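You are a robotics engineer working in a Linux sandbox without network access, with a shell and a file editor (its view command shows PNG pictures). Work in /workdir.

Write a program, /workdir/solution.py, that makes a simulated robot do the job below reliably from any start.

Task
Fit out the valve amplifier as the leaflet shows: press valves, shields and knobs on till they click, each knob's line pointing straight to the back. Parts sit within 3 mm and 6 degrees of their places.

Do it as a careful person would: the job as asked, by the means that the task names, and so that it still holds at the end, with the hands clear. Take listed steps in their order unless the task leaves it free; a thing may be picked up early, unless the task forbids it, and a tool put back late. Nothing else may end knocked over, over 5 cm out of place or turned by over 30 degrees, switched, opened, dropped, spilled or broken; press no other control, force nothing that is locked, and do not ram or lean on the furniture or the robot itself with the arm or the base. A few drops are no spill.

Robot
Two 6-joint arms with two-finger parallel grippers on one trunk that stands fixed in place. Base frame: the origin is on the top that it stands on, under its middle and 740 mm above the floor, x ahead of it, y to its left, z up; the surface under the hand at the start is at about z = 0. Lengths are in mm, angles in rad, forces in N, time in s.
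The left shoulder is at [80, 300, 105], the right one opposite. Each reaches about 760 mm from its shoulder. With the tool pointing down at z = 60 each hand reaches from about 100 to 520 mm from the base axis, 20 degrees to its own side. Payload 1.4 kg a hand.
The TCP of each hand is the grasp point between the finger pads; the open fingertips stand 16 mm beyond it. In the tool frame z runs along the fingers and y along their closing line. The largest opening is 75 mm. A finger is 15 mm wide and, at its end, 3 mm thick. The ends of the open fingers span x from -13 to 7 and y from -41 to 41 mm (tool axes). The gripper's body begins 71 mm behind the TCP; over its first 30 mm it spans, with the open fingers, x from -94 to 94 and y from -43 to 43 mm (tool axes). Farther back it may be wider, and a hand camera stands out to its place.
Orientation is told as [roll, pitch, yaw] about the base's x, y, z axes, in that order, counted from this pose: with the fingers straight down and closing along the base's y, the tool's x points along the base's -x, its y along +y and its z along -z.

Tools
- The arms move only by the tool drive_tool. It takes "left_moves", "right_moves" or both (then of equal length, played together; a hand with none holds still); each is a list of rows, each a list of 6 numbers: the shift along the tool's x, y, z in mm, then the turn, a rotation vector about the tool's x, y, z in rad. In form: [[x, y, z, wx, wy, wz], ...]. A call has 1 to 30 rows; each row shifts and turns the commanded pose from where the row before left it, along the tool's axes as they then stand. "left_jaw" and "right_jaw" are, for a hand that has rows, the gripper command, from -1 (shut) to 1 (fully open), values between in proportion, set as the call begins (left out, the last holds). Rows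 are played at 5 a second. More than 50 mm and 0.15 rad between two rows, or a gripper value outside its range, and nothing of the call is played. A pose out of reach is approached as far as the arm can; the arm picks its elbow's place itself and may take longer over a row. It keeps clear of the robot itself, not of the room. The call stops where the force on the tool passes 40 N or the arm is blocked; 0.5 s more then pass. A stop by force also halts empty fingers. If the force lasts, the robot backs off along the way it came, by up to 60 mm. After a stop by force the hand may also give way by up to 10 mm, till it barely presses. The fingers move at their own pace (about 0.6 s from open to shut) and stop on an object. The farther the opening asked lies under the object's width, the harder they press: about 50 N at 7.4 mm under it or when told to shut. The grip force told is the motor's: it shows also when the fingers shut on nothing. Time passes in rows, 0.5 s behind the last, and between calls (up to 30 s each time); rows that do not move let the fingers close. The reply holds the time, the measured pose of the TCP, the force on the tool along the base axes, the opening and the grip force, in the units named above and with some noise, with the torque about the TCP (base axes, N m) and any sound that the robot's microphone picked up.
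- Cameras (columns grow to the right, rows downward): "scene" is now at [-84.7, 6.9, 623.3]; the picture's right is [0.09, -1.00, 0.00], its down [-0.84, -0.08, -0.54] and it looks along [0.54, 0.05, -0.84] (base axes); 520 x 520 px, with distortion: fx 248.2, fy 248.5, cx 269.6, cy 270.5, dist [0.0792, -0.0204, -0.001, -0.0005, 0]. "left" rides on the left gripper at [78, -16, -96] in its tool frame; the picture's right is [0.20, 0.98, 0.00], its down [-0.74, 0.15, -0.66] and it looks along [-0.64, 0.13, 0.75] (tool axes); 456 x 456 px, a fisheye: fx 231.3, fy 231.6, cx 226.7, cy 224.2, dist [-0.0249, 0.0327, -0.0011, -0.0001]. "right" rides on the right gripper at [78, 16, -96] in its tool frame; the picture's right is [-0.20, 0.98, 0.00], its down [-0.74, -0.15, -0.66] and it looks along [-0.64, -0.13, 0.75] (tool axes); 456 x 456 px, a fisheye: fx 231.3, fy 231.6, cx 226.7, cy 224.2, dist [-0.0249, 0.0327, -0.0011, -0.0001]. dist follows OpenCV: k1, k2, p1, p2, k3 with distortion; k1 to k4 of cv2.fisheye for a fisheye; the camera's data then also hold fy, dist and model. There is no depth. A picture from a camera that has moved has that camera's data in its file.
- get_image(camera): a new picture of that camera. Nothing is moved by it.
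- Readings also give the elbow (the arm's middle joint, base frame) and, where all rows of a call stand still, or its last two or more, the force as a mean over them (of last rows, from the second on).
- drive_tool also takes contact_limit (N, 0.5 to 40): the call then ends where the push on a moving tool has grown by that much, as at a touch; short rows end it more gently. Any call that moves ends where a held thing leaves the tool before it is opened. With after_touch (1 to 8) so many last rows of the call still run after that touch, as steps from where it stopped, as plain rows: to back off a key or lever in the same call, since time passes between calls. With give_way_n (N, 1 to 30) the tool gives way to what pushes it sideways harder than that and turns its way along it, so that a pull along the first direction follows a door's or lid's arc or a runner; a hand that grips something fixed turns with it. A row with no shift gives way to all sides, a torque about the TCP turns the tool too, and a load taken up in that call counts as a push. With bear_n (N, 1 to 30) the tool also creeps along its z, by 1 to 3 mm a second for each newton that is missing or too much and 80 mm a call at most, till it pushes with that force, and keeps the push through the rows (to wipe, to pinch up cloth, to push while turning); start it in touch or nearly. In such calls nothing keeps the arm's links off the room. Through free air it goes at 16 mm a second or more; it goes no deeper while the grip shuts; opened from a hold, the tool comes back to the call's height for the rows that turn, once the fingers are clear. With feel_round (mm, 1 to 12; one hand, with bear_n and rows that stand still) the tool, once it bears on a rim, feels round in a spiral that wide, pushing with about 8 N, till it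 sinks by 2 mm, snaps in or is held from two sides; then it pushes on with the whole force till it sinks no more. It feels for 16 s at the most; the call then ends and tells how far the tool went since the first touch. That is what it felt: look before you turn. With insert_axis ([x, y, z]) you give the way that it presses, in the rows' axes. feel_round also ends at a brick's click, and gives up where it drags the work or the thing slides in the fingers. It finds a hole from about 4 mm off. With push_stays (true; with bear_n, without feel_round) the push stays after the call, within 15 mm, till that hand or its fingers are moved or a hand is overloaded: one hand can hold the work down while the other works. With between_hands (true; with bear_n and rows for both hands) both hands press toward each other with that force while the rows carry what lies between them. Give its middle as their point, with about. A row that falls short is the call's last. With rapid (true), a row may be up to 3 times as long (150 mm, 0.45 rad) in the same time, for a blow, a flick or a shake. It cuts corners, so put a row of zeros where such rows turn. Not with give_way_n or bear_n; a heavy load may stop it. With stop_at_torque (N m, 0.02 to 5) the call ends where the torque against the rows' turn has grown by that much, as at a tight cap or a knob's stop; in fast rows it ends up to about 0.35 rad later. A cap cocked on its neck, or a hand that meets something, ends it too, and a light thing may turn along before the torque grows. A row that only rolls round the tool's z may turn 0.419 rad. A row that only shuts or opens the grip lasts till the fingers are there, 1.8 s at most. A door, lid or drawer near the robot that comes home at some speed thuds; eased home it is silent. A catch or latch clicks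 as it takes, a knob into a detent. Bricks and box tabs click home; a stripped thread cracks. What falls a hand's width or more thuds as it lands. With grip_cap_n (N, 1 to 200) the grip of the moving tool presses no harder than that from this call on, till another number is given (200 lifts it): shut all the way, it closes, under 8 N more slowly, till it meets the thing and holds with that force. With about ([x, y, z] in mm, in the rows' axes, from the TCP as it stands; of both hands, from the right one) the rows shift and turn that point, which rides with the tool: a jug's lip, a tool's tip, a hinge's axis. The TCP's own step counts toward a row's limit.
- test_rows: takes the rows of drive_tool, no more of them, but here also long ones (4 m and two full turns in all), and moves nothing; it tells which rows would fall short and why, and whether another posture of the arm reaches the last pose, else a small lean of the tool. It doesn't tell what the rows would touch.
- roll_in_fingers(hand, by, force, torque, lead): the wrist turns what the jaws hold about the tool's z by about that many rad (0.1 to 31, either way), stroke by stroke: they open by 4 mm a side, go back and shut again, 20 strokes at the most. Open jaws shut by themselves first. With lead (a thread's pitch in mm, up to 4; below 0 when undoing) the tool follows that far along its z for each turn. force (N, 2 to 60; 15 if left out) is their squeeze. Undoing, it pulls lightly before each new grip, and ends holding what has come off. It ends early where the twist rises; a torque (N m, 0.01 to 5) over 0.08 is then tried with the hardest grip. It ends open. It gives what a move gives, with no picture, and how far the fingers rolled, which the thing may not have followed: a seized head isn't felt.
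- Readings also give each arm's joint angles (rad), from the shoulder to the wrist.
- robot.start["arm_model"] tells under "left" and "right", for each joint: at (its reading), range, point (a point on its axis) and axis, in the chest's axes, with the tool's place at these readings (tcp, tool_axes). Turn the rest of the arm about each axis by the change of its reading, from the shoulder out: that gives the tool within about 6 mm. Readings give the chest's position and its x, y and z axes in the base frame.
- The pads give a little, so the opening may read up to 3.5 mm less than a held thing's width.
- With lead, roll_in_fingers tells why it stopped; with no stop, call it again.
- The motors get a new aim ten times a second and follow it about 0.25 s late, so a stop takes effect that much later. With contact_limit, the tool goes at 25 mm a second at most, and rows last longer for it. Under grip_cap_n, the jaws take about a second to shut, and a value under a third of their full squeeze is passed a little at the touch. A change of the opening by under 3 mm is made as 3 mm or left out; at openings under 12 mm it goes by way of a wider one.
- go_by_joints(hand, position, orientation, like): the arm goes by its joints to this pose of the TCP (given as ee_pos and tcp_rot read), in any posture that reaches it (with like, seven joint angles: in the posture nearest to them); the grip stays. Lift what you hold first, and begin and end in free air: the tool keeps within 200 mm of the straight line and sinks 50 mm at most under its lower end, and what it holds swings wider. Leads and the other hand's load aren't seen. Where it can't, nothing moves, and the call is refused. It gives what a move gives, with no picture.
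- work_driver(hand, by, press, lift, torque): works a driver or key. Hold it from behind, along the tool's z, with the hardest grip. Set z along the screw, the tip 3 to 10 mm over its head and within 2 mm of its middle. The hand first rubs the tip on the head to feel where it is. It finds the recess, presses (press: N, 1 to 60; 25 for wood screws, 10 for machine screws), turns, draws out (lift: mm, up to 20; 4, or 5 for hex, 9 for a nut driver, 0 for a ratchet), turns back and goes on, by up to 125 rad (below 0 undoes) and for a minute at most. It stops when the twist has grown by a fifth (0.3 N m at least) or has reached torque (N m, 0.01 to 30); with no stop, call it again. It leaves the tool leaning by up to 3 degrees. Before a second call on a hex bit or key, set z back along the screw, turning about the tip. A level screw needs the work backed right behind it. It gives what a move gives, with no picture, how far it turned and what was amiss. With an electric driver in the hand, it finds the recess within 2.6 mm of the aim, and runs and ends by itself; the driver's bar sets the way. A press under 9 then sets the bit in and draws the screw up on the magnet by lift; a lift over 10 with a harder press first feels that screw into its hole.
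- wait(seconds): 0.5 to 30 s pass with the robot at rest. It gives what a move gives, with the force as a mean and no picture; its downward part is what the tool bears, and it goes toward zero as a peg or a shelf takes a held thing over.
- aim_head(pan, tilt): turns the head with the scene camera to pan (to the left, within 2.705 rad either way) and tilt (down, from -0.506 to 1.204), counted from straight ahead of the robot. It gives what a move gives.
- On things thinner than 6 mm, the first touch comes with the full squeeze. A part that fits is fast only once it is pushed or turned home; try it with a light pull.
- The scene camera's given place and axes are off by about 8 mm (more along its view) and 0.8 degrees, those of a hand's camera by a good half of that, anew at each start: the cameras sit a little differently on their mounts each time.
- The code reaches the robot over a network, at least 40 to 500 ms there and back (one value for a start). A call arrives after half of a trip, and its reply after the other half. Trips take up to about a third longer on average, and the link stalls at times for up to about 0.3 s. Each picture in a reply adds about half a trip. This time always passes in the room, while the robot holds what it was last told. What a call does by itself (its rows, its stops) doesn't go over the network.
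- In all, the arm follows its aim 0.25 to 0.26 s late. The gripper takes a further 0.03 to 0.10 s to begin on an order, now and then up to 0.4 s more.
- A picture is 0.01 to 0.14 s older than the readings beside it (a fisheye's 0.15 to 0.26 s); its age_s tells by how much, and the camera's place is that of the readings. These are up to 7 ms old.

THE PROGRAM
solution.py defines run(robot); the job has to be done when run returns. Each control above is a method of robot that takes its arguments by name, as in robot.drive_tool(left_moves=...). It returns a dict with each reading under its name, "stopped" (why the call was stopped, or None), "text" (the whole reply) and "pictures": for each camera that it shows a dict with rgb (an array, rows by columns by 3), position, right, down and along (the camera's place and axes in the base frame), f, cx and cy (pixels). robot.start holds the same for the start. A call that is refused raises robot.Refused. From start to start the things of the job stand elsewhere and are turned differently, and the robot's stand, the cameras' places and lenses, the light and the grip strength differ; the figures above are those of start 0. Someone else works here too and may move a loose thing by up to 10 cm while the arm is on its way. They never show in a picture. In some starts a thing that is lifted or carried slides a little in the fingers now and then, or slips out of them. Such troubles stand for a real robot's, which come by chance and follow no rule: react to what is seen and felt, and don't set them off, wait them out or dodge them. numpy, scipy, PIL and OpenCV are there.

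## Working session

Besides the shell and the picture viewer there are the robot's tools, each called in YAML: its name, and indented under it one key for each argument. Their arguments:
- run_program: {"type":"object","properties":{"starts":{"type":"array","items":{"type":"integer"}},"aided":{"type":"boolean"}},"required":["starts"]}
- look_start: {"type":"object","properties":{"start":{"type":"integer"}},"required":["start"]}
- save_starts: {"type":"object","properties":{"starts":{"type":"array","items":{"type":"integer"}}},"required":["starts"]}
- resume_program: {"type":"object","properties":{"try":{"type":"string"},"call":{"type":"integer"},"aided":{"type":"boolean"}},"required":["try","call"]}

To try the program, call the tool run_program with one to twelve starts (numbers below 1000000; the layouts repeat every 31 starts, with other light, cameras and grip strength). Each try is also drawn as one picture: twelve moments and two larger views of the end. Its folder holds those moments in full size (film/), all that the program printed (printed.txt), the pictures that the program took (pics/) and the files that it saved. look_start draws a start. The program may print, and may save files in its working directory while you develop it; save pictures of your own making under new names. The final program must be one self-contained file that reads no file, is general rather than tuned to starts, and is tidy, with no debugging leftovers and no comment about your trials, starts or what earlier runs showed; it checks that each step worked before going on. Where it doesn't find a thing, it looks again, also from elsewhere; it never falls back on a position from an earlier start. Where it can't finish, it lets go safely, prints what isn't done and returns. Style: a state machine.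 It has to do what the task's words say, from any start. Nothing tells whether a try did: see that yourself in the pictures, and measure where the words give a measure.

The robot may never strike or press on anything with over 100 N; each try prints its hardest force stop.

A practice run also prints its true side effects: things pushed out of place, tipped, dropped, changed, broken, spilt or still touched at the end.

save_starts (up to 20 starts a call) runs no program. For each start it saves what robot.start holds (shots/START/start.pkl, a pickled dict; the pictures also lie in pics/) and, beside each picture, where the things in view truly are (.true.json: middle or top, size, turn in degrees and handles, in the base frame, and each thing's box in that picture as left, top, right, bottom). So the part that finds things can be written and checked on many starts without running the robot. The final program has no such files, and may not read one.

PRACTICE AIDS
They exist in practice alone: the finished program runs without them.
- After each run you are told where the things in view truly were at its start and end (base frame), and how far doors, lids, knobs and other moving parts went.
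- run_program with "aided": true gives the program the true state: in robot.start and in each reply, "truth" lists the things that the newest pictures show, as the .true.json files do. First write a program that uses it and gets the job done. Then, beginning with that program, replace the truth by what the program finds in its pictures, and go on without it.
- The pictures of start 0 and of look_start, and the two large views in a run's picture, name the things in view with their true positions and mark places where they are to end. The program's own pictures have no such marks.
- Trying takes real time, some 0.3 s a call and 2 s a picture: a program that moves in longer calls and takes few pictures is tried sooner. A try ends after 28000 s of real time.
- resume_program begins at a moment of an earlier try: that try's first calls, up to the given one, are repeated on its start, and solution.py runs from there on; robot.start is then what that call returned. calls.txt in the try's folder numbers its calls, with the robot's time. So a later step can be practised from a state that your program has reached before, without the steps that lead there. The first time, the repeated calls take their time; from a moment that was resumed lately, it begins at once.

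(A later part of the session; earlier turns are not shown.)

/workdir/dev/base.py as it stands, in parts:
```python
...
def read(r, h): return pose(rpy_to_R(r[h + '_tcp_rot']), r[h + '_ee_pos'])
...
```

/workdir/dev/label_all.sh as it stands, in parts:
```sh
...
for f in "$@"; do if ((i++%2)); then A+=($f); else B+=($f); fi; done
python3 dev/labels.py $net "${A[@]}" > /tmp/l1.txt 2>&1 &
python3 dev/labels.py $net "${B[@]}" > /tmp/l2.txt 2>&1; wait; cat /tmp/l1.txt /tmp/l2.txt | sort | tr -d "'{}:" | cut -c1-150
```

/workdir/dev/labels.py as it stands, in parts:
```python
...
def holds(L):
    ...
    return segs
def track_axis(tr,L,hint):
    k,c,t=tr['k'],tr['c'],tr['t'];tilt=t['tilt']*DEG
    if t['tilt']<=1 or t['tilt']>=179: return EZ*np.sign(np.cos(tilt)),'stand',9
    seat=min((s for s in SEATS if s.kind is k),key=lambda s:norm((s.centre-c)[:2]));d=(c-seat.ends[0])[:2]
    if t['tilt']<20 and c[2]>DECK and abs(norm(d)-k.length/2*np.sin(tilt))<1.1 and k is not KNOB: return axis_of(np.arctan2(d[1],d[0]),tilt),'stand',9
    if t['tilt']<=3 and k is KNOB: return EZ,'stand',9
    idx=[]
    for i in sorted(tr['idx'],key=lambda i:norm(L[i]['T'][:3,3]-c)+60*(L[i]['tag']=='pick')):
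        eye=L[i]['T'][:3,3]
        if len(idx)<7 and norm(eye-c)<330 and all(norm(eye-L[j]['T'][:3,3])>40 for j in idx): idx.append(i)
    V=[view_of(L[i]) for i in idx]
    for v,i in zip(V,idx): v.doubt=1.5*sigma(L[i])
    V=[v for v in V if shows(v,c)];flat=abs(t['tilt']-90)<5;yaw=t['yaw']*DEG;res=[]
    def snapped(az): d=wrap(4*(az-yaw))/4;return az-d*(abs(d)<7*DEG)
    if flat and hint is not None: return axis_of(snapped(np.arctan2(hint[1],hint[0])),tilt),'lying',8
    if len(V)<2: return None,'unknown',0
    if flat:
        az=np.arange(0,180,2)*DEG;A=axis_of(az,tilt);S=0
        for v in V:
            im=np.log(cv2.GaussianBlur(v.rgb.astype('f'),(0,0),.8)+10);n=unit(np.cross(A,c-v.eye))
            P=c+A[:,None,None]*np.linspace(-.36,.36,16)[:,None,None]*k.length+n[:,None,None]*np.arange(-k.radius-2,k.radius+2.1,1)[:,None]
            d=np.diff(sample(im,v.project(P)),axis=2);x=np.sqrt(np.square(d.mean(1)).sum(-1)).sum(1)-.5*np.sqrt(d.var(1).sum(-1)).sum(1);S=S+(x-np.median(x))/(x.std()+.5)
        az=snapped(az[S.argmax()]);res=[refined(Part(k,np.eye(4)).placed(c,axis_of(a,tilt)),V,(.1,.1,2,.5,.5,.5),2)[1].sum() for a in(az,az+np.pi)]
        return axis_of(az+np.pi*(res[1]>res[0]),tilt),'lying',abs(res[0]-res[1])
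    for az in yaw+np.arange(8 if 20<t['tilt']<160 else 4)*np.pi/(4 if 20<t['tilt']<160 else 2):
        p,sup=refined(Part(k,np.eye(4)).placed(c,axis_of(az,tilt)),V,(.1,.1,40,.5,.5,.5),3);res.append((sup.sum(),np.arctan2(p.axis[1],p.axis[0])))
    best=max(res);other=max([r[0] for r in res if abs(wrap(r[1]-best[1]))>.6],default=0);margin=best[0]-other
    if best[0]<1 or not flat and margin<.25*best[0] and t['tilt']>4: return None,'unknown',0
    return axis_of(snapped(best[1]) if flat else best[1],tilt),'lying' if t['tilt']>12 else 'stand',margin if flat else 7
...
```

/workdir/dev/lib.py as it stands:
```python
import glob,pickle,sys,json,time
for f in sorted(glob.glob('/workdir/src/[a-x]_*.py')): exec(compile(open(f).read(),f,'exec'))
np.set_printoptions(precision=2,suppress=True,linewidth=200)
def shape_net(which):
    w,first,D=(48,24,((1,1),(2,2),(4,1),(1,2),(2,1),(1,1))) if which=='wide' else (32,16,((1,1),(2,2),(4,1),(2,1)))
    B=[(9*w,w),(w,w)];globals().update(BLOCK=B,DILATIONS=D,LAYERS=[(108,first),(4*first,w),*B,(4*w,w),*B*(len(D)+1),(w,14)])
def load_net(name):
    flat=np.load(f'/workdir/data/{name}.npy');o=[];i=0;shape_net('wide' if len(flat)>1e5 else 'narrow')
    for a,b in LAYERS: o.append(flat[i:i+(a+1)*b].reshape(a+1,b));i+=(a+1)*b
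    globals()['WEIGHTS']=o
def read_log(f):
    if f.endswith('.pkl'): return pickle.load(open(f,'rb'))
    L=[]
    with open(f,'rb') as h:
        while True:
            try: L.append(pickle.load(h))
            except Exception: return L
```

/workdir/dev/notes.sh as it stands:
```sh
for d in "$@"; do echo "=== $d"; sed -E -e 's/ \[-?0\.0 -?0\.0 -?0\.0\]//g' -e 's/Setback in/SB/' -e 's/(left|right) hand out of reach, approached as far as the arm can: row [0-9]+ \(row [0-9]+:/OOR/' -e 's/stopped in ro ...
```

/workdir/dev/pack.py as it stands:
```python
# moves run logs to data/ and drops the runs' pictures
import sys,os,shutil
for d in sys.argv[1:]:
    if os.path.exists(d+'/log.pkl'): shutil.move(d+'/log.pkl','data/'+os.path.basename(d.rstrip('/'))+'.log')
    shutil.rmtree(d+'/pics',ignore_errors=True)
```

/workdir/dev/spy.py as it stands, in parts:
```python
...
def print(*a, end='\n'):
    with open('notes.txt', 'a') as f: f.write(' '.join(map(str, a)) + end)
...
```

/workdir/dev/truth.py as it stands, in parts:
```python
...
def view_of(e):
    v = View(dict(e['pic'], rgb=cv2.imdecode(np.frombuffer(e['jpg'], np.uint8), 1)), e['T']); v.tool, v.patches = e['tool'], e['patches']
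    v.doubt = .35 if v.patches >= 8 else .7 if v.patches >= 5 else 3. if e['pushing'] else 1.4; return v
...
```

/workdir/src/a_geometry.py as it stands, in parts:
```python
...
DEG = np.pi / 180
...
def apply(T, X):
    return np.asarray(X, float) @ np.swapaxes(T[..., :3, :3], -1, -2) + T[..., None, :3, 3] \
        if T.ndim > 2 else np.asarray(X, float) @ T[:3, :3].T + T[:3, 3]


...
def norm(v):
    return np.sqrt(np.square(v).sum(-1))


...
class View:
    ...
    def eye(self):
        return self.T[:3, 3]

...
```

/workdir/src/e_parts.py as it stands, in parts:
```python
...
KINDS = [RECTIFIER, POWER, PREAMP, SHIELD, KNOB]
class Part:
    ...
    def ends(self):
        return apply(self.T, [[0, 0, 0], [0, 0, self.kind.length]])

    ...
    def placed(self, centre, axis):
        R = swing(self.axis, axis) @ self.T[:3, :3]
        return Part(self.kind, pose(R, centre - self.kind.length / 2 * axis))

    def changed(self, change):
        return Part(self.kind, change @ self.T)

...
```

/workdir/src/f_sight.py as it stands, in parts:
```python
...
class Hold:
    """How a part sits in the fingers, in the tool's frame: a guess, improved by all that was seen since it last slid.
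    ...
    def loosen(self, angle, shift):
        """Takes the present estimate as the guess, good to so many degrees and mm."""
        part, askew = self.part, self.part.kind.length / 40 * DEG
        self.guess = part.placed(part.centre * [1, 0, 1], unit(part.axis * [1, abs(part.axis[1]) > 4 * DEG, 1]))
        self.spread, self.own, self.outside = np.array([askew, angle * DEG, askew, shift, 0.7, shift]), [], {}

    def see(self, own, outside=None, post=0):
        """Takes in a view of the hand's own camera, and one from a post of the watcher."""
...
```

```bash
cd /workdir; W=700 bash dev/notes.sh runs/023_start12 runs/023_start13
```

```text
=== runs/023_start12
SURVEY t=358 found 13 lacking [0, 0, 0, 0, 0] []
#48 t389 rectif [42, 358, 53] [-0.0 1.0 -1.5] t0/0 l6@15 seat (shift 6 lift) (shift 5 line_up) | al [-0.8 0.6 0.7] t2/0 SNAP 23 => [0.0 1.0 0.0] t0/1A power valve is not where it was.
#70 t526 power  [42, 295, 52] [-13.1 5.4 -4.5] t0/21
SEARCH t=627 #83 lacking [0, 0, 0, 0, 0]
#87 t659 power  [42, 235, 52] [-0.4 1.6 -1.5] t0/0 l6@15 seat | al [0.1 -0.9 -2.7] t1/7 RETRY | al [-0.4 0.1 -1.8] t1/6 RETRY | al RETRY | al [0.4 1.4 -0.8] t1/2 SNAP 23 => [-1.0 0.0 0.0] t0/1
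#132 t938 power  [91, 269, 17] [4.1 -3.0 -5.4] t105/105 l30@112 rest90SB pick: the power valve is not where it was
#141 t1003 power  [88, 271, 22] [0.5 -1.2 0.2] t102/105 l30@98 rest90 toRest PUT [-2.3 7.9 1.0] t90/92
#152 t1074 power  [157, 290, 16] [-0.8 -0.1 1.0] t90/92 l25@52 seat NOWATCH (shift 14 line_up) | al [-6.4 -2.2 1.0] t1/6 RETRY | al [-6.3 -2.5 1.2] t1/6 LEFTA power valve is not where it was.
#170 t1232 power  [56, 0, 103] [-6.0 -1.0 -6.0] t0/5
SEARCH t=1294 #176 lacking [0, 0, 0, 0, 0]
#183 t1349 power  [22, -4, 81] [1.4 -0.5 0.9] t96/97 l24@60 seatSB pick: the power valve is not where it was
#191 t1408 power  [23, -4, 80] [2.3 -0.8 -0.1] t94/97 l17@45 seat (shift 6 line_up) | al SNAP 24 => t0/0
#205 t1507 preamp [-29, 357, 38] [-0.7 0.3 -1.0] t0/0 l6@15 seat | al [-1.9 -0.4 2.6] t1/4 RETRY | al [-2.2 -0.4 2.8] t2/3 (shift 6 retry) RETRY | al [0.7 0.7 -0.2] t0/6
  !! press t=1677.2 #237 left q [-0.97, 0.32, -0.04, 1.12, 0.25, -1.13] f 28 | heard: snap / FORCE 40 N 
 => [2.0 0.0 0.0] t0/4
#241 t1709 preamp [-28, 234, 38] [0.2 1.1 -1.0] t0/0 l5@15 seat (shift 5 lift) (shift 6 line_up) (shift 6 align) | al [3.7 0.3 1.2] t4/13 SNAP 21 => [3.0 -1.0 -1.0] t0/7
#266 t1852 preamp [-134, 276, 17] [0.7 1.7 7.2] t93/91 l21@-112 rest90 (shift 5 lift) toRest (shift 10 put_down) PUT [-0.3 2.8 -0.3] t87/83
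#275 t1907 preamp [120, 320, 11] [-0.2 -0.8 0.5] t90/89 l15@60 seat (shift 6 lift) | al [-0.6 -0.9 0.3] t3/5 RETRY | al [-1.6 -1.0 0.5] t2/6 RETRY | al [0.0 -1.1 -0.3] t2/3 SNAP 17 => [-1.0 0.0 0.0] t0/2
#307 t2104 shield [42, -357, 48] [0.2 0.4 8.2] t1/0 r8@23 seat (shift 9 line_up) (shift 5 align) | al [2.9 0.6 -1.8] t1/8 RETRY | al [2.8 0.3 -2.2] t1/8 RETRY | al [1.4 -0.6 -1.8] t1/5 RETRY | al [-0.3 -1.2 -1.5] t1/4
  !! press t=2418.4 #355 right q [1.13, 0.45, -0.24, 0.93, -0.27, 0.73] f 33 | the arm was blocked; 
 (shift 7 retry) RETRY | al [-1.7 -0.7 -0.7] t1/4 RETRY | al [-1.2 -0.9 -0.7] t1/3 SNAP 17 => t0/0
#397 t2666 shield [43, -296, 40] [1.3 -0.6 0.0] t0/0 r7@15 seat (shift 5 lift) | al [-1.3 -0.1 -0.3] t2/6 RETRY | al [-2.5 -1.1 0.2] t3/6 (shift 12 retry) RETRYSB align: the shield has turned in the fingers
 LEFT
#449 t3085 shield [8, -1, 90] [0.0 -0.5 0.3] t14/13 l10@30 seat (shift 6 line_up) (shift 6 line_up) (shift 5 align) | al [0.5 -0.7 -0.9] t2/5 RETRY | al [1.0 -0.2 -1.3] t1/5 (shift 5 retry) RETRY | al [-0.9 -1.2 0.5] t2/2 RETRY | al [0.5 -0.5 -1.1] t1/7 RETRY | al [-0.3 -0.4 0.6] t2/5 RETRY | al [0.3 -0.2 0.3] t2/5 RETRYSB align: the shield does not come to the mouth of its seat
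 LEFT
#537 t3682 shield [3, 1, 94] [0.5 -0.2 1.6] t4/4 l8@15 seat | al [-2.1 -1.3 0.1] t5/9 RETRY | al [-1.6 -1.2 0.4] t1/7 HEARD(pop retry #579) (shift 24 retry) RETRY (shift 9 align) (shift 7 align) | al [-3.6 -1.4 0.8] t1/5 RETRY
ENOUGH fitted 7
calls 2297 pictures 595 minutes 42 cpu 193
=== runs/023_start13
SURVEY t=358 found 13 lacking [0, 0, 0, 0, 0] [('power valve', array([ 38., 289.,  58.]), '[1.8 -0.8 4.9] t0/0')]
#49 t391 rectif [34, 352, 53] [0.3 -0.1 -1.5] t0/0 l6@15 seat (shift 4 lift) NOWATCH (shift 6 line_up) | al [0.2 -1.8 -0.5] t2/2 (shift 10 retry) RETRY | al [0.7 -1.8 0.6] t1/6 (shift 6 retry) RETRY | al [0.8 -0.3 1.4] t1/3 RETRY | al [1.2 -0.1 0.4] t1/3 (shift 4 retry) RETRY | al [1.4 -0.8 0.7] t2/6 RETRY | al [1.2 -0.2 1.2] t1/4 (shift 4 press) SNAP 23 => [1.0 2.0 0.0] t0/3
#108 t686 power  [38, 230, 58] [0.3 2.2 4.8] t1/0 l6@15 seat (shift 7 line_up) | al [0.7 0.2 -1.5] t0/2 RETRY | al [0.9 0.7 -1.2] t1/2 RETRY | al [0.1 0.5 -0.9] t1/2 RETRY | al [0.3 0.5 -1.4] t1/4 RETRY | al [0.7 0.4 -1.5] t2/4 RETRY | al [0.7 0.9 -0.8] t1/5 RETRY | al [-0.3 2.7 0.9] t1/1 SNAP 23 => [-1.0 0.0 0.0] t0/1
#174 t1028 power  [37, 291, 52] [0.8 0.7 -1.5] t0/0 l6@15 seat | al [-0.5 -0.4 -1.0] t1/3 SNAP 23 => [0.0 -1.0 0.0] t0/2A preamp valve is not where it was.
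#196 t1137 preamp [-35, 288, 38] [-0.6 0.3 -1.0] t0/0
SEARCH t=1183 #202 lacking [0, 0, 0, 0, 0]
#204 t1198 preamp [-32, 226, 38] [-0.3 0.3 -1.0] t0/0 l6@15 seat NOWATCH | al [-0.9 -0.8 1.3] t1/7 RETRY | al [-0.7 -0.3 0.9] t0/4 RETRY | al [-1.0 -0.4 0.9] t1/5 RETRY | al [0.1 0.0 0.4] t1/5 RETRY | al [1.5 1.0 0.2] t2/6 SNAP 21 => [2.0 0.0 -1.0] t0/4
#245 t1392 preamp [-34, 288, 38] [-0.3 1.4 -1.0] t0/0 l5@15 seat (shift 5 lift) (shift 6 line_up) | al [2.9 -0.3 -0.1] t1/7 SNAP 17 => [2.0 -1.0 -1.0] t0/5
#274 t1547 preamp [-146, 348, 11] [-0.3 -0.3 0.5] t90/91 l13@60 seat | al [0.7 -0.5 0.4] t1/3 (shift 5 press) SNAP 21 => [-1.0 0.0 0.0] t0/2
#290 t1646 shield [42, -294, 40] [0.3 0.6 0.0] t0/0 r9@30 seat (shift 4 line_up) (shift 6 align) | al [-0.4 -0.0 -1.4] t2/6 RETRY | al [0.4 0.1 -1.1] t2/5
  !! press t=1813.3 #322 right q [1.14, 0.45, -0.2, 0.88, -0.39, 0.76] f 33 | the arm was blocked; 
 RETRY | al [-0.8 -0.7 -1.1] t1/0 SNAP 19 => t0/0
#346 t1942 shield [39, -233, 52] [-2.5 -0.2 11.5] t1/0 r7@23 seat (shift 4 lift) (shift 10 line_up) (shift 5 align) | al [0.4 -0.4 -0.6] t1/5 RETRY | al [0.6 -0.2 -0.9] t2/5 (shift 4 retry) RETRY | al [2.6 -0.2 -1.3] t2/6 (shift 5 retry) RETRY | al [2.5 0.3 -3.1] t6/14 (shift 6 retry) RETRY | al [2.0 0.2 -2.0] t2/6 RETRY | al [2.8 -0.2 -1.5] t1/6 RETRY | al [1.0 0.4 -2.1] t1/3 RETRY | al [1.2 -0.1 -1.8] t1/2 RETRY | al [2.2 0.1 -1.4] t1/3 RETRY | al [1.6 0.3 -1.6] t1/4 RETRY | al [-0.5 0.5 -0.8] t2/5 RETRY | al [-0.3 -0.9 -1.5] t6/8 (shift 4 retry)SB retry: the shield does not find its way in
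 LEFT
#490 t2797 shield [3, -3, 91] [-0.1 0.1 0.6] t7/8 l9@15 seat | al [-1.0 -0.7 0.8] t1/6 RETRY | al [-1.6 -0.8 1.1] t2/6 RETRY | al [-2.9 -1.1 1.6] t3/7 RETRY | al [-1.5 -0.6 0.6] t0/3 (shift 5 retry) RETRY | al [-1.3 -0.8 1.8] t3/2 RETRY | al [-0.9 -0.4 1.8] t2/2 RETRY | al [-2.4 0.3 2.0] t1/1 RETRY | al [-0.3 -0.5 1.6] t1/0 RETRY | al [-0.7 -0.5 1.2] t2/2 RETRY
ENOUGH fitted 7
calls 2521 pictures 652 minutes 42 cpu 190
```

```bash
cd /workdir && python3 dev/pack.py runs/023_start12 runs/023_start13; tail -12 data/net1.log; cat dev/train.py
```

```text
34000 3487s ce 0.384 err 1.90 pooled [1.31 2.1  1.5  2.18]
36000 3710s ce 0.381 err 1.89 pooled [1.29 2.09 1.49 2.16]
38000 3890s ce 0.374 err 1.85 pooled [1.28 2.04 1.46 2.1 ]
40000 4079s ce 0.360 err 1.82 pooled [1.27 2.02 1.45 2.09]
42000 4254s ce 0.358 err 1.80 pooled [1.26 2.   1.44 2.08]
44000 4412s ce 0.341 err 1.76 pooled [1.24 1.92 1.42 2.03]
46000 4558s ce 0.346 err 1.73 pooled [1.22 1.91 1.38 2.01]
48000 4710s ce 0.336 err 1.70 pooled [1.21 1.87 1.39 1.98]
50000 4879s ce 0.328 err 1.70 pooled [1.21 1.88 1.38 1.98]
52000 5052s ce 0.322 err 1.66 pooled [1.19 1.87 1.37 1.95]
54000 5258s ce 0.316 err 1.63 pooled [1.18 1.8  1.34 1.89]
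56000 5466s ce 0.317 err 1.62 pooled [1.17 1.8  1.33 1.88]
import os
os.environ['OPENBLAS_NUM_THREADS']='1'
exec(open('dev/lib.py').read()); exec(open('dev/truth.py').read())
import multiprocessing as mp
shape_net('wide')
cv2.setNumThreads(1)
F=np.float32
def grid(H,W,step,pad=0): return np.stack(np.meshgrid((np.arange(-pad,W//step+pad)+.5)*step-W/2,(np.arange(-pad,H//step+pad)+.5)*step-H/2),-1)
SHAPES=[(128,64),(96,80),(64,96)];GR={s:(grid(*s,4),grid(*s,8,1)) for s in SHAPES}
def crop(e,v,rng,target,up,shape,aug=True):
    H,Wd=shape;CELL,GC=GR[shape];d=target-v.eye;D=norm(d);s=PIXEL*np.exp(rng.normal()*rng.choice([.05,.15])*aug)
    z=d/D;x=unit(np.cross(-up,z));A=np.column_stack([x,np.cross(z,x),z])
    if aug and rng.random()<.5: A=A*[-1,1,1]
    m=v.project(target+s*GC@A[:,:2].T).astype(F);m=cv2.resize(m,(Wd+16,H+16),interpolation=cv2.INTER_LINEAR)[8:-8,8:-8]
    im=cv2.remap(v.rgb,m,None,cv2.INTER_LINEAR).astype(F);level=e['level']
    hide=None
    if aug:
        if rng.random()<.22:
            hide=np.zeros((H,Wd),'u1');c0=rng.uniform(-1,1,2)*[Wd/2,H/2]+[Wd/2,H/2];a=rng.uniform(0,6.3);u=np.array([np.cos(a),np.sin(a)]);n_=u[::-1]*[1,-1];b=rng.uniform(3,10)
            cv2.fillConvexPoly(hide,np.array([c0+b*n_,c0-b*n_,c0+90*u-rng.uniform(10,40)*n_,c0+90*u+rng.uniform(10,40)*n_]).astype(np.int32),1);mask=cv2.blur(hide.astype(F),(3,3))[...,None]
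            y0,x0=rng.integers(90,240,2);other=v.rgb[y0:y0+H,x0:x0+Wd].astype(F) if rng.random()<.4 else F(level*rng.uniform(.35,.8))+rng.standard_normal((H,Wd,1),F)*F(2)
            im=im+mask*(other-im);hide=hide[2::4,2::4]>0
        if rng.random()<.25: im=cv2.GaussianBlur(im,(0,0),rng.uniform(.4,1.))
        gain=np.exp(rng.normal()*.2);gam=np.exp(rng.normal()*.12)
        im=F(level*gain)*(im/F(level))**F(gam)*np.exp(rng.normal(size=3)*.07).astype(F);level=level*gain*np.exp(rng.normal()*.15)
        if rng.random()<.5: k=np.exp(rng.normal()*.2);im=cv2.transform(im,np.eye(3)*k+(1-k)/3)
        if rng.random()<.35: im+=cv2.resize(rng.standard_normal((H*3//4,Wd*3//4,3),F),(Wd,H))*F(rng.uniform(1,5))
        im=im.clip(0,255)
    cls=np.zeros(CELL.shape[:2],int);w=np.ones(cls.shape,F);off=np.zeros(cls.shape+(2,2),F);depth=np.full(cls.shape,1e9);who=np.full(cls.shape,-1);rng_=np.zeros(cls.shape);wo=np.zeros(cls.shape,F);nz=np.zeros(cls.shape,F)
    ends=(e['ends']-v.eye)@A;pp=ends[...,:2]/np.maximum(ends[...,2:],1)*D/s
    for n in np.flatnonzero((ends[...,2].min(1)>30)&(np.abs(pp.mean(1))<[Wd/2+80,H/2+80]).all(1)):
        l=e['labs'][n];k=KINDS[l['k']];p=pp[n];z=ends[n,:,2].mean();sc=D/z/s
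        if l['a'] is None: m_=norm(CELL-p[0])<(k.length/2+10)*sc;w[m_]=0;cls[m_]=0;wo[m_]=0;depth[m_]=0;continue
        q=p.mean(0)+(p-p.mean(0))*(1-min(1.2*k.radius/k.length,.5));u=q[1]-q[0];t=((CELL-q[0])@u/(u@u+1e-6)).clip(0,1);dist=norm(CELL-q[0]-t[...,None]*u)/sc
        zz=z-12*(k is SHIELD);inside=(dist<k.radius*.85)&(zz<depth);du=(p[1]-p[0])/(k.length*sc);amiss=abs(du[0]) if du[1]<0 else norm(du)
        if amiss>.62: w[inside]=1;cls[inside]=0;wo[inside]=0;depth[inside]=zz;continue
        w[(dist<k.radius*1.25+1)&(cls==0)]=0;ok=amiss<.36 and .65<sc*PIXEL<1.5 and l['why']!='unlisted'
        cls[inside]=(l['k']+1)*ok;depth[inside]=zz;off[inside]=(p-CELL[inside][:,None]);w[inside]=ok;wo[inside]=ok*l.get('trust',1);who[inside]=n;nz[inside]=l.get('noise',e['noise'])/PIXEL;d0,d1=norm(ends[n]);rng_[inside]=d0+(d1-d0)*t[inside]-.7*k.radius
    if cls.any():
        i,j=np.nonzero(cls);uv=m[i*4+2,j*4+2];out=~v.inside(uv,0);px=(uv/4).astype(int).clip(0,113);dd=rng_[i,j]
        maybe=e['lo'][px[:,1],px[:,0]]<dd/2;sure=(e['hi'][px[:,1],px[:,0]]<dd/2)|out
        w[i[maybe],j[maybe]]=.1;wo[i[maybe],j[maybe]]*=.6;cls[i[sure],j[sure]]=0;wo[i[sure],j[sure]]=0;w[i[sure],j[sure]]=.6
    if hide is not None: w[hide&(cls>0)]=.3;cls[hide]=0;wo[hide]=0
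    return np.log(im+F(10))-F(np.log(level+10)),cls,w,off,wo,who,nz
def load_sets(patterns):
    S=[]
    for f in sorted(x for a in patterns.split(',') for x in glob.glob(f'sets/{a}.idx')):
        fd=os.open(f[:-3]+'bin',os.O_RDONLY)
        for e in pickle.load(open(f,'rb')): e['fd']=fd;S.append(e)
    return S
K3=np.ones((3,3),'u1')
def opened(e):
    at,a,b=e['at'];raw=os.pread(e['fd'],a+b,at);v=view_of(dict(e,jpg=raw[:a]));depth=cv2.imdecode(np.frombuffer(raw[a:],'u1'),0)
    if 'p' not in e:
        e['level']=np.exp(v.level)-10;c=np.array([l['c'] for l in e['labs']]).reshape(-1,3)
        e['ends']=np.array([l['c']+np.outer([-.5,.5],(l['a'] if l['a'] is not None else 0*EZ)*KINDS[l['k']].length) for l in e['labs']]).reshape(-1,2,3)
        e['p']=np.array([{'held':9,'lying':4,'stand':1,'unknown':.001,'unlisted':.001}[l['why']] for l in e['labs']])*(norm(c-v.eye)<400)*v.inside(v.project(c),5)*(200/norm(c-v.eye).clip(120))**2 if len(c) else np.zeros(0)
        if len(c):
            P=e['ends'][:,:1]+(e['ends'][:,1:]-e['ends'][:,:1])*np.linspace(.1,.9,7)[:,None];px=(v.project(P)/4).astype(int).clip(0,113);R=np.array([KINDS[l['k']].radius for l in e['labs']])
            e['vis']=(depth[px[...,1],px[...,0]]>(norm(P-v.eye)-R[:,None])/2).mean(1);e['p']*=.05+e['vis']
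    return dict(e,lo=cv2.erode(depth,K3),hi=cv2.dilate(depth,K3)),v
def batch(S,rng,n):
    while n>0:
        e,v=opened(S[np.searchsorted(PS,rng.random())]);p=e['p']
        for _ in range(2):
            up=EZ if rng.random()<.3 else rng.normal(size=3);shape=SHAPES[rng.integers(3)];r=rng.random()
            if p.sum()>.01 and r<.86:
                l=e['labs'][rng.choice(len(p),p=p/p.sum())];t=l['c'];k=KINDS[l['k']]
                if r<.74 and l['a'] is not None:
                    up=l['a']+rng.normal(size=3)*rng.choice([.05,.17]);seen=norm(np.cross(up,unit(t-v.eye)))*k.length;shape=SHAPES[0 if seen>50 else 1 if rng.random()<.7 else 2]
                    if r<.06: up=-up
                t=t+rng.normal(size=3)*rng.choice([4,8,12])
            else:
                r=v.rays(rng.uniform(50,400,2));t=v.eye+r*np.clip((v.eye[2]-rng.uniform(10,80))/max(-r[2],.01),100,420)
            n-=1;yield crop(e,v,rng,t,up,shape)
def nb(x,step=(1,1)):
    H,W,C=x.shape;a,b=step;p=np.zeros((H+2*a,W+2*b,C),F);p[a:-a,b:-b]=x;s=p.strides
    return np.ndarray((H,W,3,3,C),F,p,0,(s[0],s[1],s[0]*a,s[1]*b,s[2])).reshape(H,W,9*C)
def s2d(x): H,W,C=x.shape;return x.reshape(H//2,2,W//2,2,C).transpose(0,2,1,3,4).reshape(H//2,W//2,4*C)
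def d2s(x): H,W,C=x.shape;return x.reshape(H,W,2,2,C//4).transpose(0,2,1,3,4).reshape(2*H,2*W,C//4)
def step(Wt,FL,G,x,cls,w,off,wo,who,nz):
    X={}
    def dense(i,x): X[i]=x.reshape(-1,x.shape[-1]);y=X[i]@Wt[i][1:];y+=Wt[i][0];return y.reshape(*x.shape[:2],-1)
    def back(i,g,need=True):
        g2=g.reshape(-1,g.shape[-1]);G[i][1:]+=X[i].T@g2;G[i][0]+=ONE[:len(g2)]@g2
        if need: return (g2@Wt[i][1:].T).reshape(*g.shape[:2],-1)
    def act(i,g): g*=(X[i]>0).reshape(g.shape);return g
    def res(i,x,d=(1,1)): return x+dense(i+1,np.maximum(dense(i,nb(x,d)),0))
    def res_back(i,g,d=(1,1)):
        h=act(i+1,back(i+1,g));back(i,h,False);return g+(nb(h,d).reshape(-1,9*h.shape[2])@FL[i]).reshape(g.shape)
    fine=res(2,dense(1,s2d(np.maximum(dense(0,nb(s2d(x))),0))));c=dense(4,s2d(np.maximum(fine,0)))
    for j,d in enumerate(DILATIONS): c=res(5+2*j,c,d)
    j=5+2*len(DILATIONS);y=dense(j+2,np.maximum(res(j,fine+c.repeat(2,0).repeat(2,1)),0))
    g=np.zeros_like(y);z=y[...,:6];p=np.exp(z-z.max(-1,keepdims=True));p/=p.sum(-1,keepdims=True);oh=np.eye(6,dtype=F)[cls];pt=(p*oh).sum(-1)
    g[...,:6]=(p-oh)*(w*(.4+1-pt))[...,None];ce=-(np.log(pt+1e-9)*w).sum();m=(cls>0)&(wo>0);stat=np.zeros(8);stat[0]=ce/100
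    if m.any():
        ym=y[m];e=ym[:,6:10]*8-off[m].reshape(-1,4);r=np.sqrt(e*e+.02);ls=ym[:,10:].clip(-2,4);s0=np.exp(ls);nm=nz[m][:,None];s=s0+nm;k=.22*np.sqrt(s)*wo[m][:,None]*np.where(nm>1.5,.6,1)
        ge=e/(r*s)*k;gs=(1/s-r/s**2)*s0*k;wm=who[m];stat[1:3]=np.log(r).mean(1).sum(),len(r)
        for n in np.unique(wm):
            sel=wm==n
            if sel.sum()<14 or wo[m][sel].mean()<.65*wo[m][sel].max(): continue
            noise=nm[sel][0,0];a=1/s0[sel]**2;tot=a.sum(0);a/=tot;E=(a*e[sel]).sum(0);sp=np.sqrt(8/tot)+noise;R=np.sqrt(E*E+(.6*noise)**2);gE=POOL*E/R/np.sqrt(sp)*wo[m][sel].max()*(.4 if noise>1.5 else 1)
            ge[sel]+=gE*a;gs[sel]+=(gE*a*(e[sel]-E)*-2*.3).clip(-.5,.5)
            if noise<.5: stat[3:7]+=np.log(np.abs(E)+.3);stat[7]+=1
        g[m,6:10]=ge*8*.4;g[m,10:]=gs*((ls>-2)|(gs<0))*((ls<4)|(gs>0))
    g=res_back(j,act(j+2,back(j+2,g/100)));gc=g[::2,::2]+g[1::2,::2]+g[::2,1::2]+g[1::2,1::2]
    for j,d in list(enumerate(DILATIONS))[::-1]: gc=res_back(5+2*j,gc,d)
    g=res_back(2,g+d2s(act(4,back(4,gc))));back(0,d2s(act(1,back(1,g))),False);return stat
ONE=np.ones(8192,F);POOL=float(os.environ.get('POOL',4))
def split(flat):
    o=[];i=0
    for a,b in LAYERS: o.append(flat[i:i+(a+1)*b].reshape(a+1,b));i+=(a+1)*b
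    return o
SIZE=sum((a+1)*b for a,b in LAYERS)
def grads(flat,out,rng,B):
    Wt=split(flat);out[:]=0;G=split(out);FL={i:np.ascontiguousarray(W[1:].reshape(9,-1,W.shape[1])[::-1].transpose(0,2,1).reshape(9*W.shape[1],-1)) for i,W in enumerate(Wt) if len(W)==BLOCK[0][0]+1}
    return np.sum([step(Wt,FL,G,*s) for s in batch(S,rng,B)],0)
def orth(M):
    T=M.shape[0]>M.shape[1];X=(M.T if T else M)/(np.linalg.norm(M)+1e-9)
    for _ in range(5): A=X@X.T;X=3.4445*X+(-4.775*A+2.0315*A@A)@X
    return X.T if T else X
if __name__=='__main__':
    name,sets,steps,lr=sys.argv[1],sys.argv[2],int(sys.argv[3]),float(sys.argv[4]);B=8
    S=load_sets(sets);PS=np.array([e['weight']*{'cal':.4,'survey':1.1,'inspect':1.3,'align':1.6,'press':1.6}.get(e['tag'],1) for e in S]);print(len(S),PS.sum());PS=np.cumsum(PS/PS.sum());PS[-1]=1
    sh=[np.frombuffer(mp.RawArray('f',SIZE),F) for _ in range(2)];rng=np.random.default_rng(int(time.time()));flat=np.zeros(SIZE,F)
    for i,W in enumerate(split(flat)): W[1:]=rng.normal(size=W[1:].shape)*np.sqrt(2/len(W))*(.2 if len(W)==BLOCK[1][0]+1 else 1)
    split(flat)[-1][0,[0,10,11,12,13]]=3,2,2,2,2
    if len(sys.argv)>5: flat=np.load(sys.argv[5])
    a,b=mp.Pipe()
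    def work():
        r=np.random.default_rng(int(time.time())+1)
        while b.recv(): b.send(grads(sh[0],sh[1],r,B))
    mp.get_context('fork').Process(target=work,daemon=True).start()
    g=np.zeros(SIZE,F);m=g.copy();v=g.copy();acc=0;t0=time.time();gn=None
    for it in range(1,steps+1):
        sh[0][:]=flat;a.send(1);st=grads(sh[0],g,rng,B)+a.recv();g+=sh[1];acc=acc+st
        n=np.linalg.norm(g);gn=n if gn is None else .98*gn+.02*min(n,2*gn);g*=min(1,1.5*gn/n)
        rate=lr*min(it/200,1,(steps-it)/(.7*steps)+.005);m=.95*m+.05*g;v=.995*v+.005*g*g;adam=m/(1-.95**it)/(np.sqrt(v/(1-.995**it))+1e-9);nest=.95*m+.05*g
        for i,(W,M,A) in enumerate(zip(split(flat),split(nest),split(adam))):
            if i==len(LAYERS)-1: W-=rate*.15*A
            else: W[0]-=rate*.2*A[0];W[1:]-=rate*(orth(M[1:])+.02*W[1:])
        if it%2000==0 or it==100:
            k=100 if it==100 else 2000;print(it,f'{time.time()-t0:.0f}s ce {acc[0]/k/16:.3f} err {np.exp(acc[1]/acc[2]):.2f} pooled {np.exp(acc[3:7]/max(acc[7],1))-.3}',flush=True);acc=0;np.save(f'data/{name}.npy',flat)
    np.save(f'data/{name}.npy',flat)
```

```bash
cd /workdir && cat > dev/t_hold.py <<'E'
# usage: t_hold.py net logs... : replays Hold on logged pictures; V=1 prints each
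import os;os.environ['OPENBLAS_NUM_THREADS']='1'
src=open('dev/labels.py').read();exec(src[:src.index('def track_axis')])
if os.environ.get('X'): exec(open(os.environ['X']).read())
R=[];V=os.environ.get('V')
for f in sys.argv[2:]:
    L=read_log(f)
    for s in holds(L):
        k=s['kind'];h=Hold(Part(k,s['T0']));eye=np.zeros(3);post=0;n=0
        for o in s['obs'][:int(os.environ.get('N',14))]:
            if not o['idx']: continue
            e=L[o['idx'][0]];own=view_of(e);w=next((L[i] for i in o['idx'] if L[i]['cam']!=e['cam']),None);out=w and view_of(w)
            if w and norm(out.eye-eye)>20: post+=1;eye=out.eye
            if e['pushing']: h.loosen(3,1.2)
            h.see(own,out,post);p=h.aimed.changed(own.tool)
            if 'a' in o:
                true=Part(k,np.eye(4)).placed(o['c'] if o['s']>.8 else apply(o['tool'],o['m']).clip(o['c']-.5,o['c']+.5),o['tool'][:3,:3]@o['a'])
                r=[KINDS.index(k),bool(w),e['pushing'],o['sd'],norm((p.centre-true.centre)[:2]),abs(p.centre-true.centre)[2],abs(p.tilt/DEG-o['t']['tilt']),norm((p.ends[0]-true.ends[0])[:2]),e['patches'],e['tag']=='align'];R.append(r)
                if V: print(os.path.basename(f)[:-4],o['idx'],k.name[:6],e['tag'],e['patches'],w and w['patches'],'c',(p.centre-true.centre).round(1),'foot',(p.ends[0]-true.ends[0]).round(1),f"t{p.tilt/DEG:.1f}/{o['t']['tilt']} sd {o['sd']:.1f} share {h.own[-1].share:.2f}",[round(x.share,2) for x in h.outside.values()])
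R=np.array(R,float)
for i,k in enumerate(KINDS):
    r=R[(R[:,0]==i)&(R[:,9]>0)]
    if len(r): print(k.name[:6],len(r),'centre xy',np.percentile(r[:,4],[50,90]),'z',np.percentile(r[:,5],[50,90]),'tilt',np.percentile(r[:,6],[50,90]),'foot',(r[:,3]<1.6).sum(),np.percentile(np.r_[r[r[:,3]<1.6,7],0],[50,90]))
E
time python3 dev/t_hold.py net0 data/023*.log; time python3 dev/t_hold.py net1 data/023*.log
```

```text
rectif 10 centre xy [0.95 1.49] z [0.77 1.11] tilt [0.6  2.54] foot 10 [1.76 2.74]
power  25 centre xy [0.9  4.72] z [0.78 1.27] tilt [2.23 3.87] foot 25 [1.48 7.38]
preamp 34 centre xy [1.77 4.62] z [0.96 2.66] tilt [ 4.19 14.2 ] foot 34 [2.42 3.98]
shield 51 centre xy [1.51 2.75] z [1.13 2.43] tilt [3.39 5.23] foot 50 [2.71 3.85]
rectif 10 centre xy [1.72 2.11] z [0.71 1.15] tilt [0.75 2.57] foot 10 [1.9  2.87]
power  25 centre xy [0.86 3.74] z [0.6  1.16] tilt [1.09 2.16] foot 25 [0.81 5.07]
preamp 34 centre xy [1.53 3.54] z [0.36 1.  ] tilt [ 2.59 10.8 ] foot 34 [1.73 3.36]
shield 51 centre xy [0.69 1.63] z [0.6  1.57] tilt [0.82 2.85] foot 50 [0.6  1.12]
real	0m8.492s
user	0m8.109s
sys	0m0.180s

real	0m8.515s
user	0m8.357s
sys	0m0.108s
```

```bash
cd /workdir && V=1 N=9 python3 dev/t_hold.py net1 data/023*.log | grep -v shield | cut -c10-170 | head -90
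```

```text
12 [50] rectif lift 0 None c [ 1.3  2.6 -2.3] foot [ 0.9  2.3 -2.3] t0.4/0 sd 0.5 share 0.97 []
12 [51] rectif lift 0 None c [ 1.   1.1 -1.8] foot [ 0.2  0.3 -1.7] t1.6/0 sd 0.5 share 1.00 []
12 [52, 53] rectif line_up 15 22 c [-0.7 -0.7  0.5] foot [-0.4 -0.1  0.4] t3.5/4 sd 0.5 share 1.00 [np.float64(0.63)]
12 [54, 55] rectif align 13 21 c [-0.3 -0.3  0.5] foot [-0.4 -0.6  0.5] t0.8/1 sd 0.5 share 0.98 [np.float64(0.64)]
12 [56, 57] rectif align 14 6 c [0.2 1.4 1.5] foot [-0.  -0.2  1.5] t1.8/1 sd 0.5 share 0.97 [np.float64(0.67)]
12 [58, 59] rectif align 13 21 c [-0.1  1.   1.1] foot [-0.5 -0.3  1.1] t1.8/0 sd 0.5 share 0.99 [np.float64(0.64)]
12 [60, 61] rectif press 16 21 c [-0.2  1.4  1.2] foot [-1.3 -0.4  1.2] t2.0/1 sd 0.6 share 0.95 [np.float64(0.61)]
12 [89] power  lift 3 None c [-0.   0.4  0.4] foot [-0.7  1.2  0.4] t1.6/1 sd 0.5 share 0.98 []
12 [90] power  lift 4 None c [0.2 0.2 0.4] foot [-0.5  1.   0.4] t1.7/1 sd 0.4 share 1.00 []
12 [91, 92] power  line_up 14 25 c [-0.1  0.   0.6] foot [0.7 0.5 0.5] t4.1/4 sd 0.4 share 1.00 [np.float64(0.52)]
12 [93, 94] power  align 14 25 c [ 0.1 -0.   0.3] foot [0.6 1.4 0.1] t3.2/5 sd 0.4 share 1.00 [np.float64(0.49)]
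12 [95, 96] power  align 14 24 c [0.  0.3 0.6] foot [0.6 1.4 0.4] t5.7/7 sd 0.4 share 0.93 [np.float64(0.43)]
12 [97, 98] power  press 14 24 c [-0.4  0.4  0.8] foot [0.2 0.7 0.7] t5.8/6 sd 0.4 share 0.94 [np.float64(0.54)]
12 [99, 100] power  retry 13 24 c [-0.4  0.4  1. ] foot [-0.1  1.   0.9] t7.1/8 sd 0.3 share 0.95 [np.float64(0.5)]
12 [101, 102] power  align 14 24 c [-0.3  1.   1.3] foot [0.1 1.2 1.3] t5.5/6 sd 0.2 share 0.93 [np.float64(0.46)]
12 [103, 104] power  align 14 24 c [-0.3  0.7  1.2] foot [0.1 1.  1.2] t5.3/6 sd 0.2 share 0.94 [np.float64(0.5)]
12 [143] power  lift 0 None c [ 1.8 -0.4  0. ] foot [ 1.2  0.4 -3.7] t99.7/105 sd 1.0 share 0.86 []
12 [144] power  lift 0 None c [ 1.8 -0.1  0.1] foot [ 1.3  0.5 -2.7] t101.1/105 sd 1.0 share 0.81 []
12 [145] power  put_down 0 None c [-0.9  2.4  1.9] foot [-2.6  2.1 -4.6] t83.1/92 sd 1.0 share 0.72 []
12 [154] power  lift 0 None c [-0.6  0.8  3.3] foot [-0.2  0.9  2.9] t91.2/92 sd 0.8 share 0.87 []
12 [155] power  lift 0 None c [-1.6 -0.1  2.9] foot [-1.5 -0.1  1.4] t89.7/92 sd 0.7 share 0.94 []
12 [156] power  line_up 7 None c [-2.2 -0.8  1.4] foot [-1.8 -0.8  1.4] t1.5/2 sd 0.8 share 0.87 []
12 [157] power  align 5 None c [-2.8 -1.   1.1] foot [-3.1 -1.2  1.1] t5.8/6 sd 0.8 share 0.75 []
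12 [158] power  align 5 None c [-3.3 -1.3  1.1] foot [-4.4 -1.6  1. ] t4.2/6 sd 0.8 share 0.77 []
12 [159] power  align 5 None c [-3.7 -1.4  1.1] foot [-5.2 -1.8  1. ] t4.0/6 sd 0.8 share 0.79 []
12 [160] power  align 5 None c [-3.5 -1.4  1.1] foot [-4.9 -1.7  0.9] t3.9/6 sd 0.8 share 0.82 []
12 [161] power  align 5 None c [-3.7 -1.4  1.1] foot [-5.2 -1.7  1. ] t3.7/6 sd 0.8 share 0.79 []
12 [162] power  align 5 None c [-3.4 -1.3  1. ] foot [-4.7 -1.6  0.9] t3.8/6 sd 0.8 share 0.79 []
12 [193] power  lift 16 None c [ 0.4 -0.   0.7] foot [ 0.5  0.2 -1.3] t94.3/97 sd 0.3 share 0.84 []
12 [194] power  lift 15 None c [ 0.9 -0.1  0.6] foot [ 1.1  0.1 -1.3] t94.4/97 sd 0.3 share 0.90 []
12 [195, 196] power  line_up 16 15 c [ 0.1 -0.5  1.1] foot [-0.7 -0.3  1.1] t5.3/5 sd 0.3 share 0.61 [np.float64(0.84)]
12 [197, 198] power  align 14 15 c [ 0.8 -0.1  0.6] foot [0.5 0.3 0.6] t0.4/1 sd 0.3 share 0.27 [np.float64(0.79)]
12 [199, 200] power  press 12 13 c [2.  0.1 0.5] foot [1.2 0.4 0.5] t0.9/0 sd 0.3 share 0.29 [np.float64(0.8)]
12 [207] preamp lift 0 None c [-0.5  0.5  1.6] foot [-0.8  1.2  1.6] t1.3/1 sd 0.5 share 1.00 []
12 [208] preamp lift 0 None c [-1.1  0.3  1.1] foot [-1.9  0.9  1.1] t1.8/1 sd 0.4 share 1.00 []
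12 [209, 210] preamp line_up 25 17 c [-0.9 -0.5 -0.2] foot [-1.5 -0.4 -0.3] t6.1/7 sd 0.4 share 0.88 [np.float64(0.61)]
12 [211, 212] preamp align 25 18 c [-1.2 -0.5 -0.2] foot [-3.1 -0.6 -0.3] t3.2/7 sd 0.4 share 0.92 [np.float64(0.84)]
12 [213, 214] preamp align 26 18 c [-1.9 -0.9  1. ] foot [-3.2 -1.2  1. ] t2.3/5 sd 0.4 share 0.96 [np.float64(0.9)]
12 [215, 216] preamp align 26 17 c [-1.7 -0.8  0.9] foot [-3.4 -1.2  0.8] t1.5/4 sd 0.4 share 0.98 [np.float64(0.9)]
12 [217, 218] preamp align 26 17 c [-1.6 -0.8  1.5] foot [-3.  -1.4  1.4] t2.2/4 sd 0.4 share 0.97 [np.float64(0.86)]
12 [219, 220] preamp press 26 17 c [-1.4 -0.6  1.9] foot [-2.1 -0.9  1.9] t2.3/4 sd 0.4 share 1.00 [np.float64(0.88)]
12 [221, 222] preamp retry 25 16 c [-1.7 -0.7  1.2] foot [-3.  -1.   1.2] t1.8/4 sd 0.4 share 0.94 [np.float64(0.92)]
12 [243] preamp lift 4 None c [1.8 1.  0.8] foot [0.9 0.9 0.8] t1.8/0 sd 0.5 share 1.00 []
12 [244] preamp lift 6 None c [ 1.5  0.6 -0.7] foot [ 0.3  0.5 -0.7] t2.9/1 sd 0.5 share 1.00 []
12 [245, 246] preamp line_up 27 15 c [ 1.2 -0.5  0.9] foot [-2.8 -0.4  0.5] t2.0/10 sd 0.5 share 0.86 [np.float64(0.45)]
12 [247, 248] preamp align 24 20 c [ 1.9 -0.2 -0.2] foot [-3.4  1.1 -1.2] t5.5/17 sd 0.5 share 0.92 [np.float64(0.61)]
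12 [249, 250] preamp align 24 19 c [ 3.  -0.   0.6] foot [-3.9  1.2 -1. ] t5.9/20 sd 0.5 share 0.88 [np.float64(0.58)]
12 [251, 252] preamp align 23 18 c [ 2.9 -0.2  0.7] foot [-2.2  0.9 -0.6] t9.2/20 sd 0.5 share 0.88 [np.float64(0.61)]
12 [253, 254] preamp align 23 19 c [ 3.5 -0.1  0.5] foot [-2.4  0.9 -0.9] t7.5/20 sd 0.5 share 0.94 [np.float64(0.59)]
12 [255, 256] preamp align 24 20 c [ 2.7 -0.2 -0.2] foot [-2.2  0.6 -1.3] t8.0/18 sd 0.5 share 0.87 [np.float64(0.6)]
12 [257, 258] preamp align 24 20 c [ 1.8 -0.2 -0.5] foot [-2.2  0.6 -1.1] t5.3/13 sd 0.5 share 0.90 [np.float64(0.66)]
12 [268] preamp lift 16 None c [1.1 1.5 6.9] foot [1.3 1.7 8.4] t93.3/90 sd 1.2 share 1.00 []
12 [269] preamp lift 13 None c [1.1 1.1 6.2] foot [1.2 1.3 7.2] t92.2/90 sd 1.2 share 1.00 []
12 [270] preamp put_down 5 None c [-0.6 -0.9  5.9] foot [-0.8 -1.   6.7] t84.2/83 sd 1.2 share 1.00 []
12 [277] preamp lift 0 None c [-0.7 -0.4  3.3] foot [-0.3 -0.5  3.4] t90.1/90 sd 0.4 share 1.00 []
12 [278] preamp lift 0 None c [-0.6  0.1  4.5] foot [-0.1 -0.   4.6] t90.2/90 sd 0.4 share 1.00 []
12 [279, 280] preamp line_up 16 9 c [-0.1 -0.5 -0.1] foot [ 0.8 -1.4 -0.1] t1.9/2 sd 0.4 share 0.96 [np.float64(0.99)]
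12 [281, 282] preamp align 17 10 c [ 0.4 -0.2  0. ] foot [ 1.1 -1.   0. ] t1.5/2 sd 0.4 share 0.91 [np.float64(0.92)]
12 [283, 284] preamp align 17 9 c [-0.1 -0.3 -0.1] foot [ 0.6 -1.  -0.1] t4.4/5 sd 0.4 share 0.94 [np.float64(0.92)]
12 [285, 286] preamp align 17 9 c [ 0.5 -0.2  0.3] foot [ 1.5 -0.9  0.3] t3.9/5 sd 0.4 share 0.93 [np.float64(0.92)]
12 [287, 288] preamp press 17 9 c [ 0.5 -0.1  0.1] foot [ 2.  -0.8  0. ] t3.6/6 sd 0.4 share 0.96 [np.float64(0.82)]
12 [289, 290] preamp retry 17 11 c [ 0.3 -0.3  0.2] foot [ 1.9 -0.9  0.1] t3.8/6 sd 0.4 share 0.90 [np.float64(0.94)]
12 [291, 292] preamp align 17 9 c [ 0.3 -0.4  0.1] foot [ 1.8 -1.1  0. ] t4.0/6 sd 0.4 share 0.92 [np.float64(0.92)]
13 [51] rectif lift 0 None c [ 2.4  2.5 -1.4] foot [ 1.5  2.5 -1.4] t0.5/1 sd 0.5 share 1.00 []
13 [52] rectif lift 0 None c [ 0.9  1.7 -1.1] foot [-0.5  0.3 -1.1] t2.5/1 sd 0.5 share 1.00 []
13 [53] rectif line_up 17 None c [ 0.1 -2.1 -0.6] foot [ 0.8 -2.7 -0.6] t4.3/4 sd 0.5 share 0.98 []
13 [54] rectif align 15 None c [ 0.1 -2.  -0.8] foot [ 0.8 -2.3 -0.8] t2.9/3 sd 0.5 share 0.98 []
13 [55] rectif align 14 None c [ 0.1 -2.  -0.7] foot [ 0.8 -2.1 -0.7] t2.9/3 sd 0.5 share 0.99 []
13 [56] rectif align 14 None c [ 0.1 -1.9 -0.7] foot [ 0.8 -1.7 -0.7] t2.9/2 sd 0.5 share 0.99 []
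13 [57] rectif align 14 None c [ 0.1 -1.9 -0.8] foot [ 0.8 -1.7 -0.8] t2.7/2 sd 0.5 share 0.98 []
13 [58] rectif press 14 None c [ 0.3 -1.9 -0.8] foot [ 0.8 -2.1 -0.8] t1.7/2 sd 0.6 share 0.96 []
13 [59] rectif retry 18 None c [ 0.1 -2.   0. ] foot [-1.5 -0.4  0.3] t12.9/12 sd 0.8 share 0.98 []
13 [110] power  lift 0 None c [-0.3 -3.6  2.5] foot [-0.3 -2.8  2.5] t1.1/0 sd 0.2 share 0.89 []
13 [111] power  lift 0 None c [-1.2 -3.6  2.6] foot [-1.2 -2.6  2.6] t1.4/0 sd 0.2 share 0.91 []
13 [112, 113] power  line_up 15 19 c [ 0.3 -0.1  0.5] foot [0.3 0.8 0.5] t1.2/2 sd 0.2 share 0.96 [np.float64(0.62)]
13 [114, 115] power  align 15 19 c [ 0.1 -0.4  0.3] foot [0.1 0.7 0.2] t1.0/2 sd 0.2 share 0.92 [np.float64(0.58)]
13 [116, 117] power  align 14 19 c [-0.1 -1.3 -0.3] foot [-0.2  0.7 -0.3] t1.3/2 sd 0.2 share 0.95 [np.float64(0.58)]
13 [118, 119] power  press 14 19 c [-0.6 -0.9 -0.5] foot [-0.8  0.2 -0.5] t1.1/2 sd 0.2 share 0.96 [np.float64(0.63)]
13 [120, 121] power  retry 14 19 c [-0.1 -0.6  0.1] foot [0.1 0.2 0.1] t2.6/4 sd 0.2 share 0.95 [np.float64(0.57)]
13 [122, 123] power  align 14 19 c [-0.1 -0.6  0.1] foot [-0.2  0.5  0.1] t0.5/2 sd 0.2 share 0.91 [np.float64(0.58)]
13 [124, 125] power  align 14 19 c [-0.  -0.7  0.1] foot [-0.1  0.2  0. ] t0.9/2 sd 0.2 share 0.91 [np.float64(0.59)]
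13 [176] power  lift 0 None c [1.  0.2 0.4] foot [1.9 0.7 0.4] t1.3/0 sd 0.6 share 0.97 []
13 [177] power  lift 0 None c [0.7 0.  1.3] foot [1.2 0.5 1.3] t0.4/0 sd 0.6 share 0.97 []
13 [178, 179] power  line_up 16 18 c [-0.1 -1.1 -0.3] foot [ 0.1 -0.1 -0.4] t3.7/5 sd 0.6 share 0.89 [np.float64(0.73)]
13 [180, 181] power  align 15 18 c [-0.3 -1.  -0.4] foot [-0.3 -0.1 -0.5] t3.6/5 sd 0.6 share 0.67 [np.float64(0.71)]
13 [182, 183] power  align 15 18 c [ 0.  -0.2  0.6] foot [-0.3  0.   0.6] t4.7/5 sd 0.6 share 0.66 [np.float64(0.68)]
13 [184, 185] power  align 16 19 c [-0.3 -0.8 -0.2] foot [-0.8 -0.1 -0.3] t1.9/3 sd 0.6 share 0.63 [np.float64(0.67)]
13 [186, 187] power  align 16 20 c [-0.1 -0.2  0.2] foot [-0.7  0.5  0.2] t2.0/3 sd 0.6 share 0.65 [np.float64(0.67)]
13 [188, 189] power  align 16 20 c [-0.3 -0.5 -0.2] foot [-0.9  0.3 -0.3] t1.8/3 sd 0.6 share 0.64 [np.float64(0.69)]
13 [190, 191] power  press 14 20 c [-0.2 -0.6  0.6] foot [-1.8 -0.8  0.6] t2.7/2 sd 0.6 share 0.38 [np.float64(0.6)]
```

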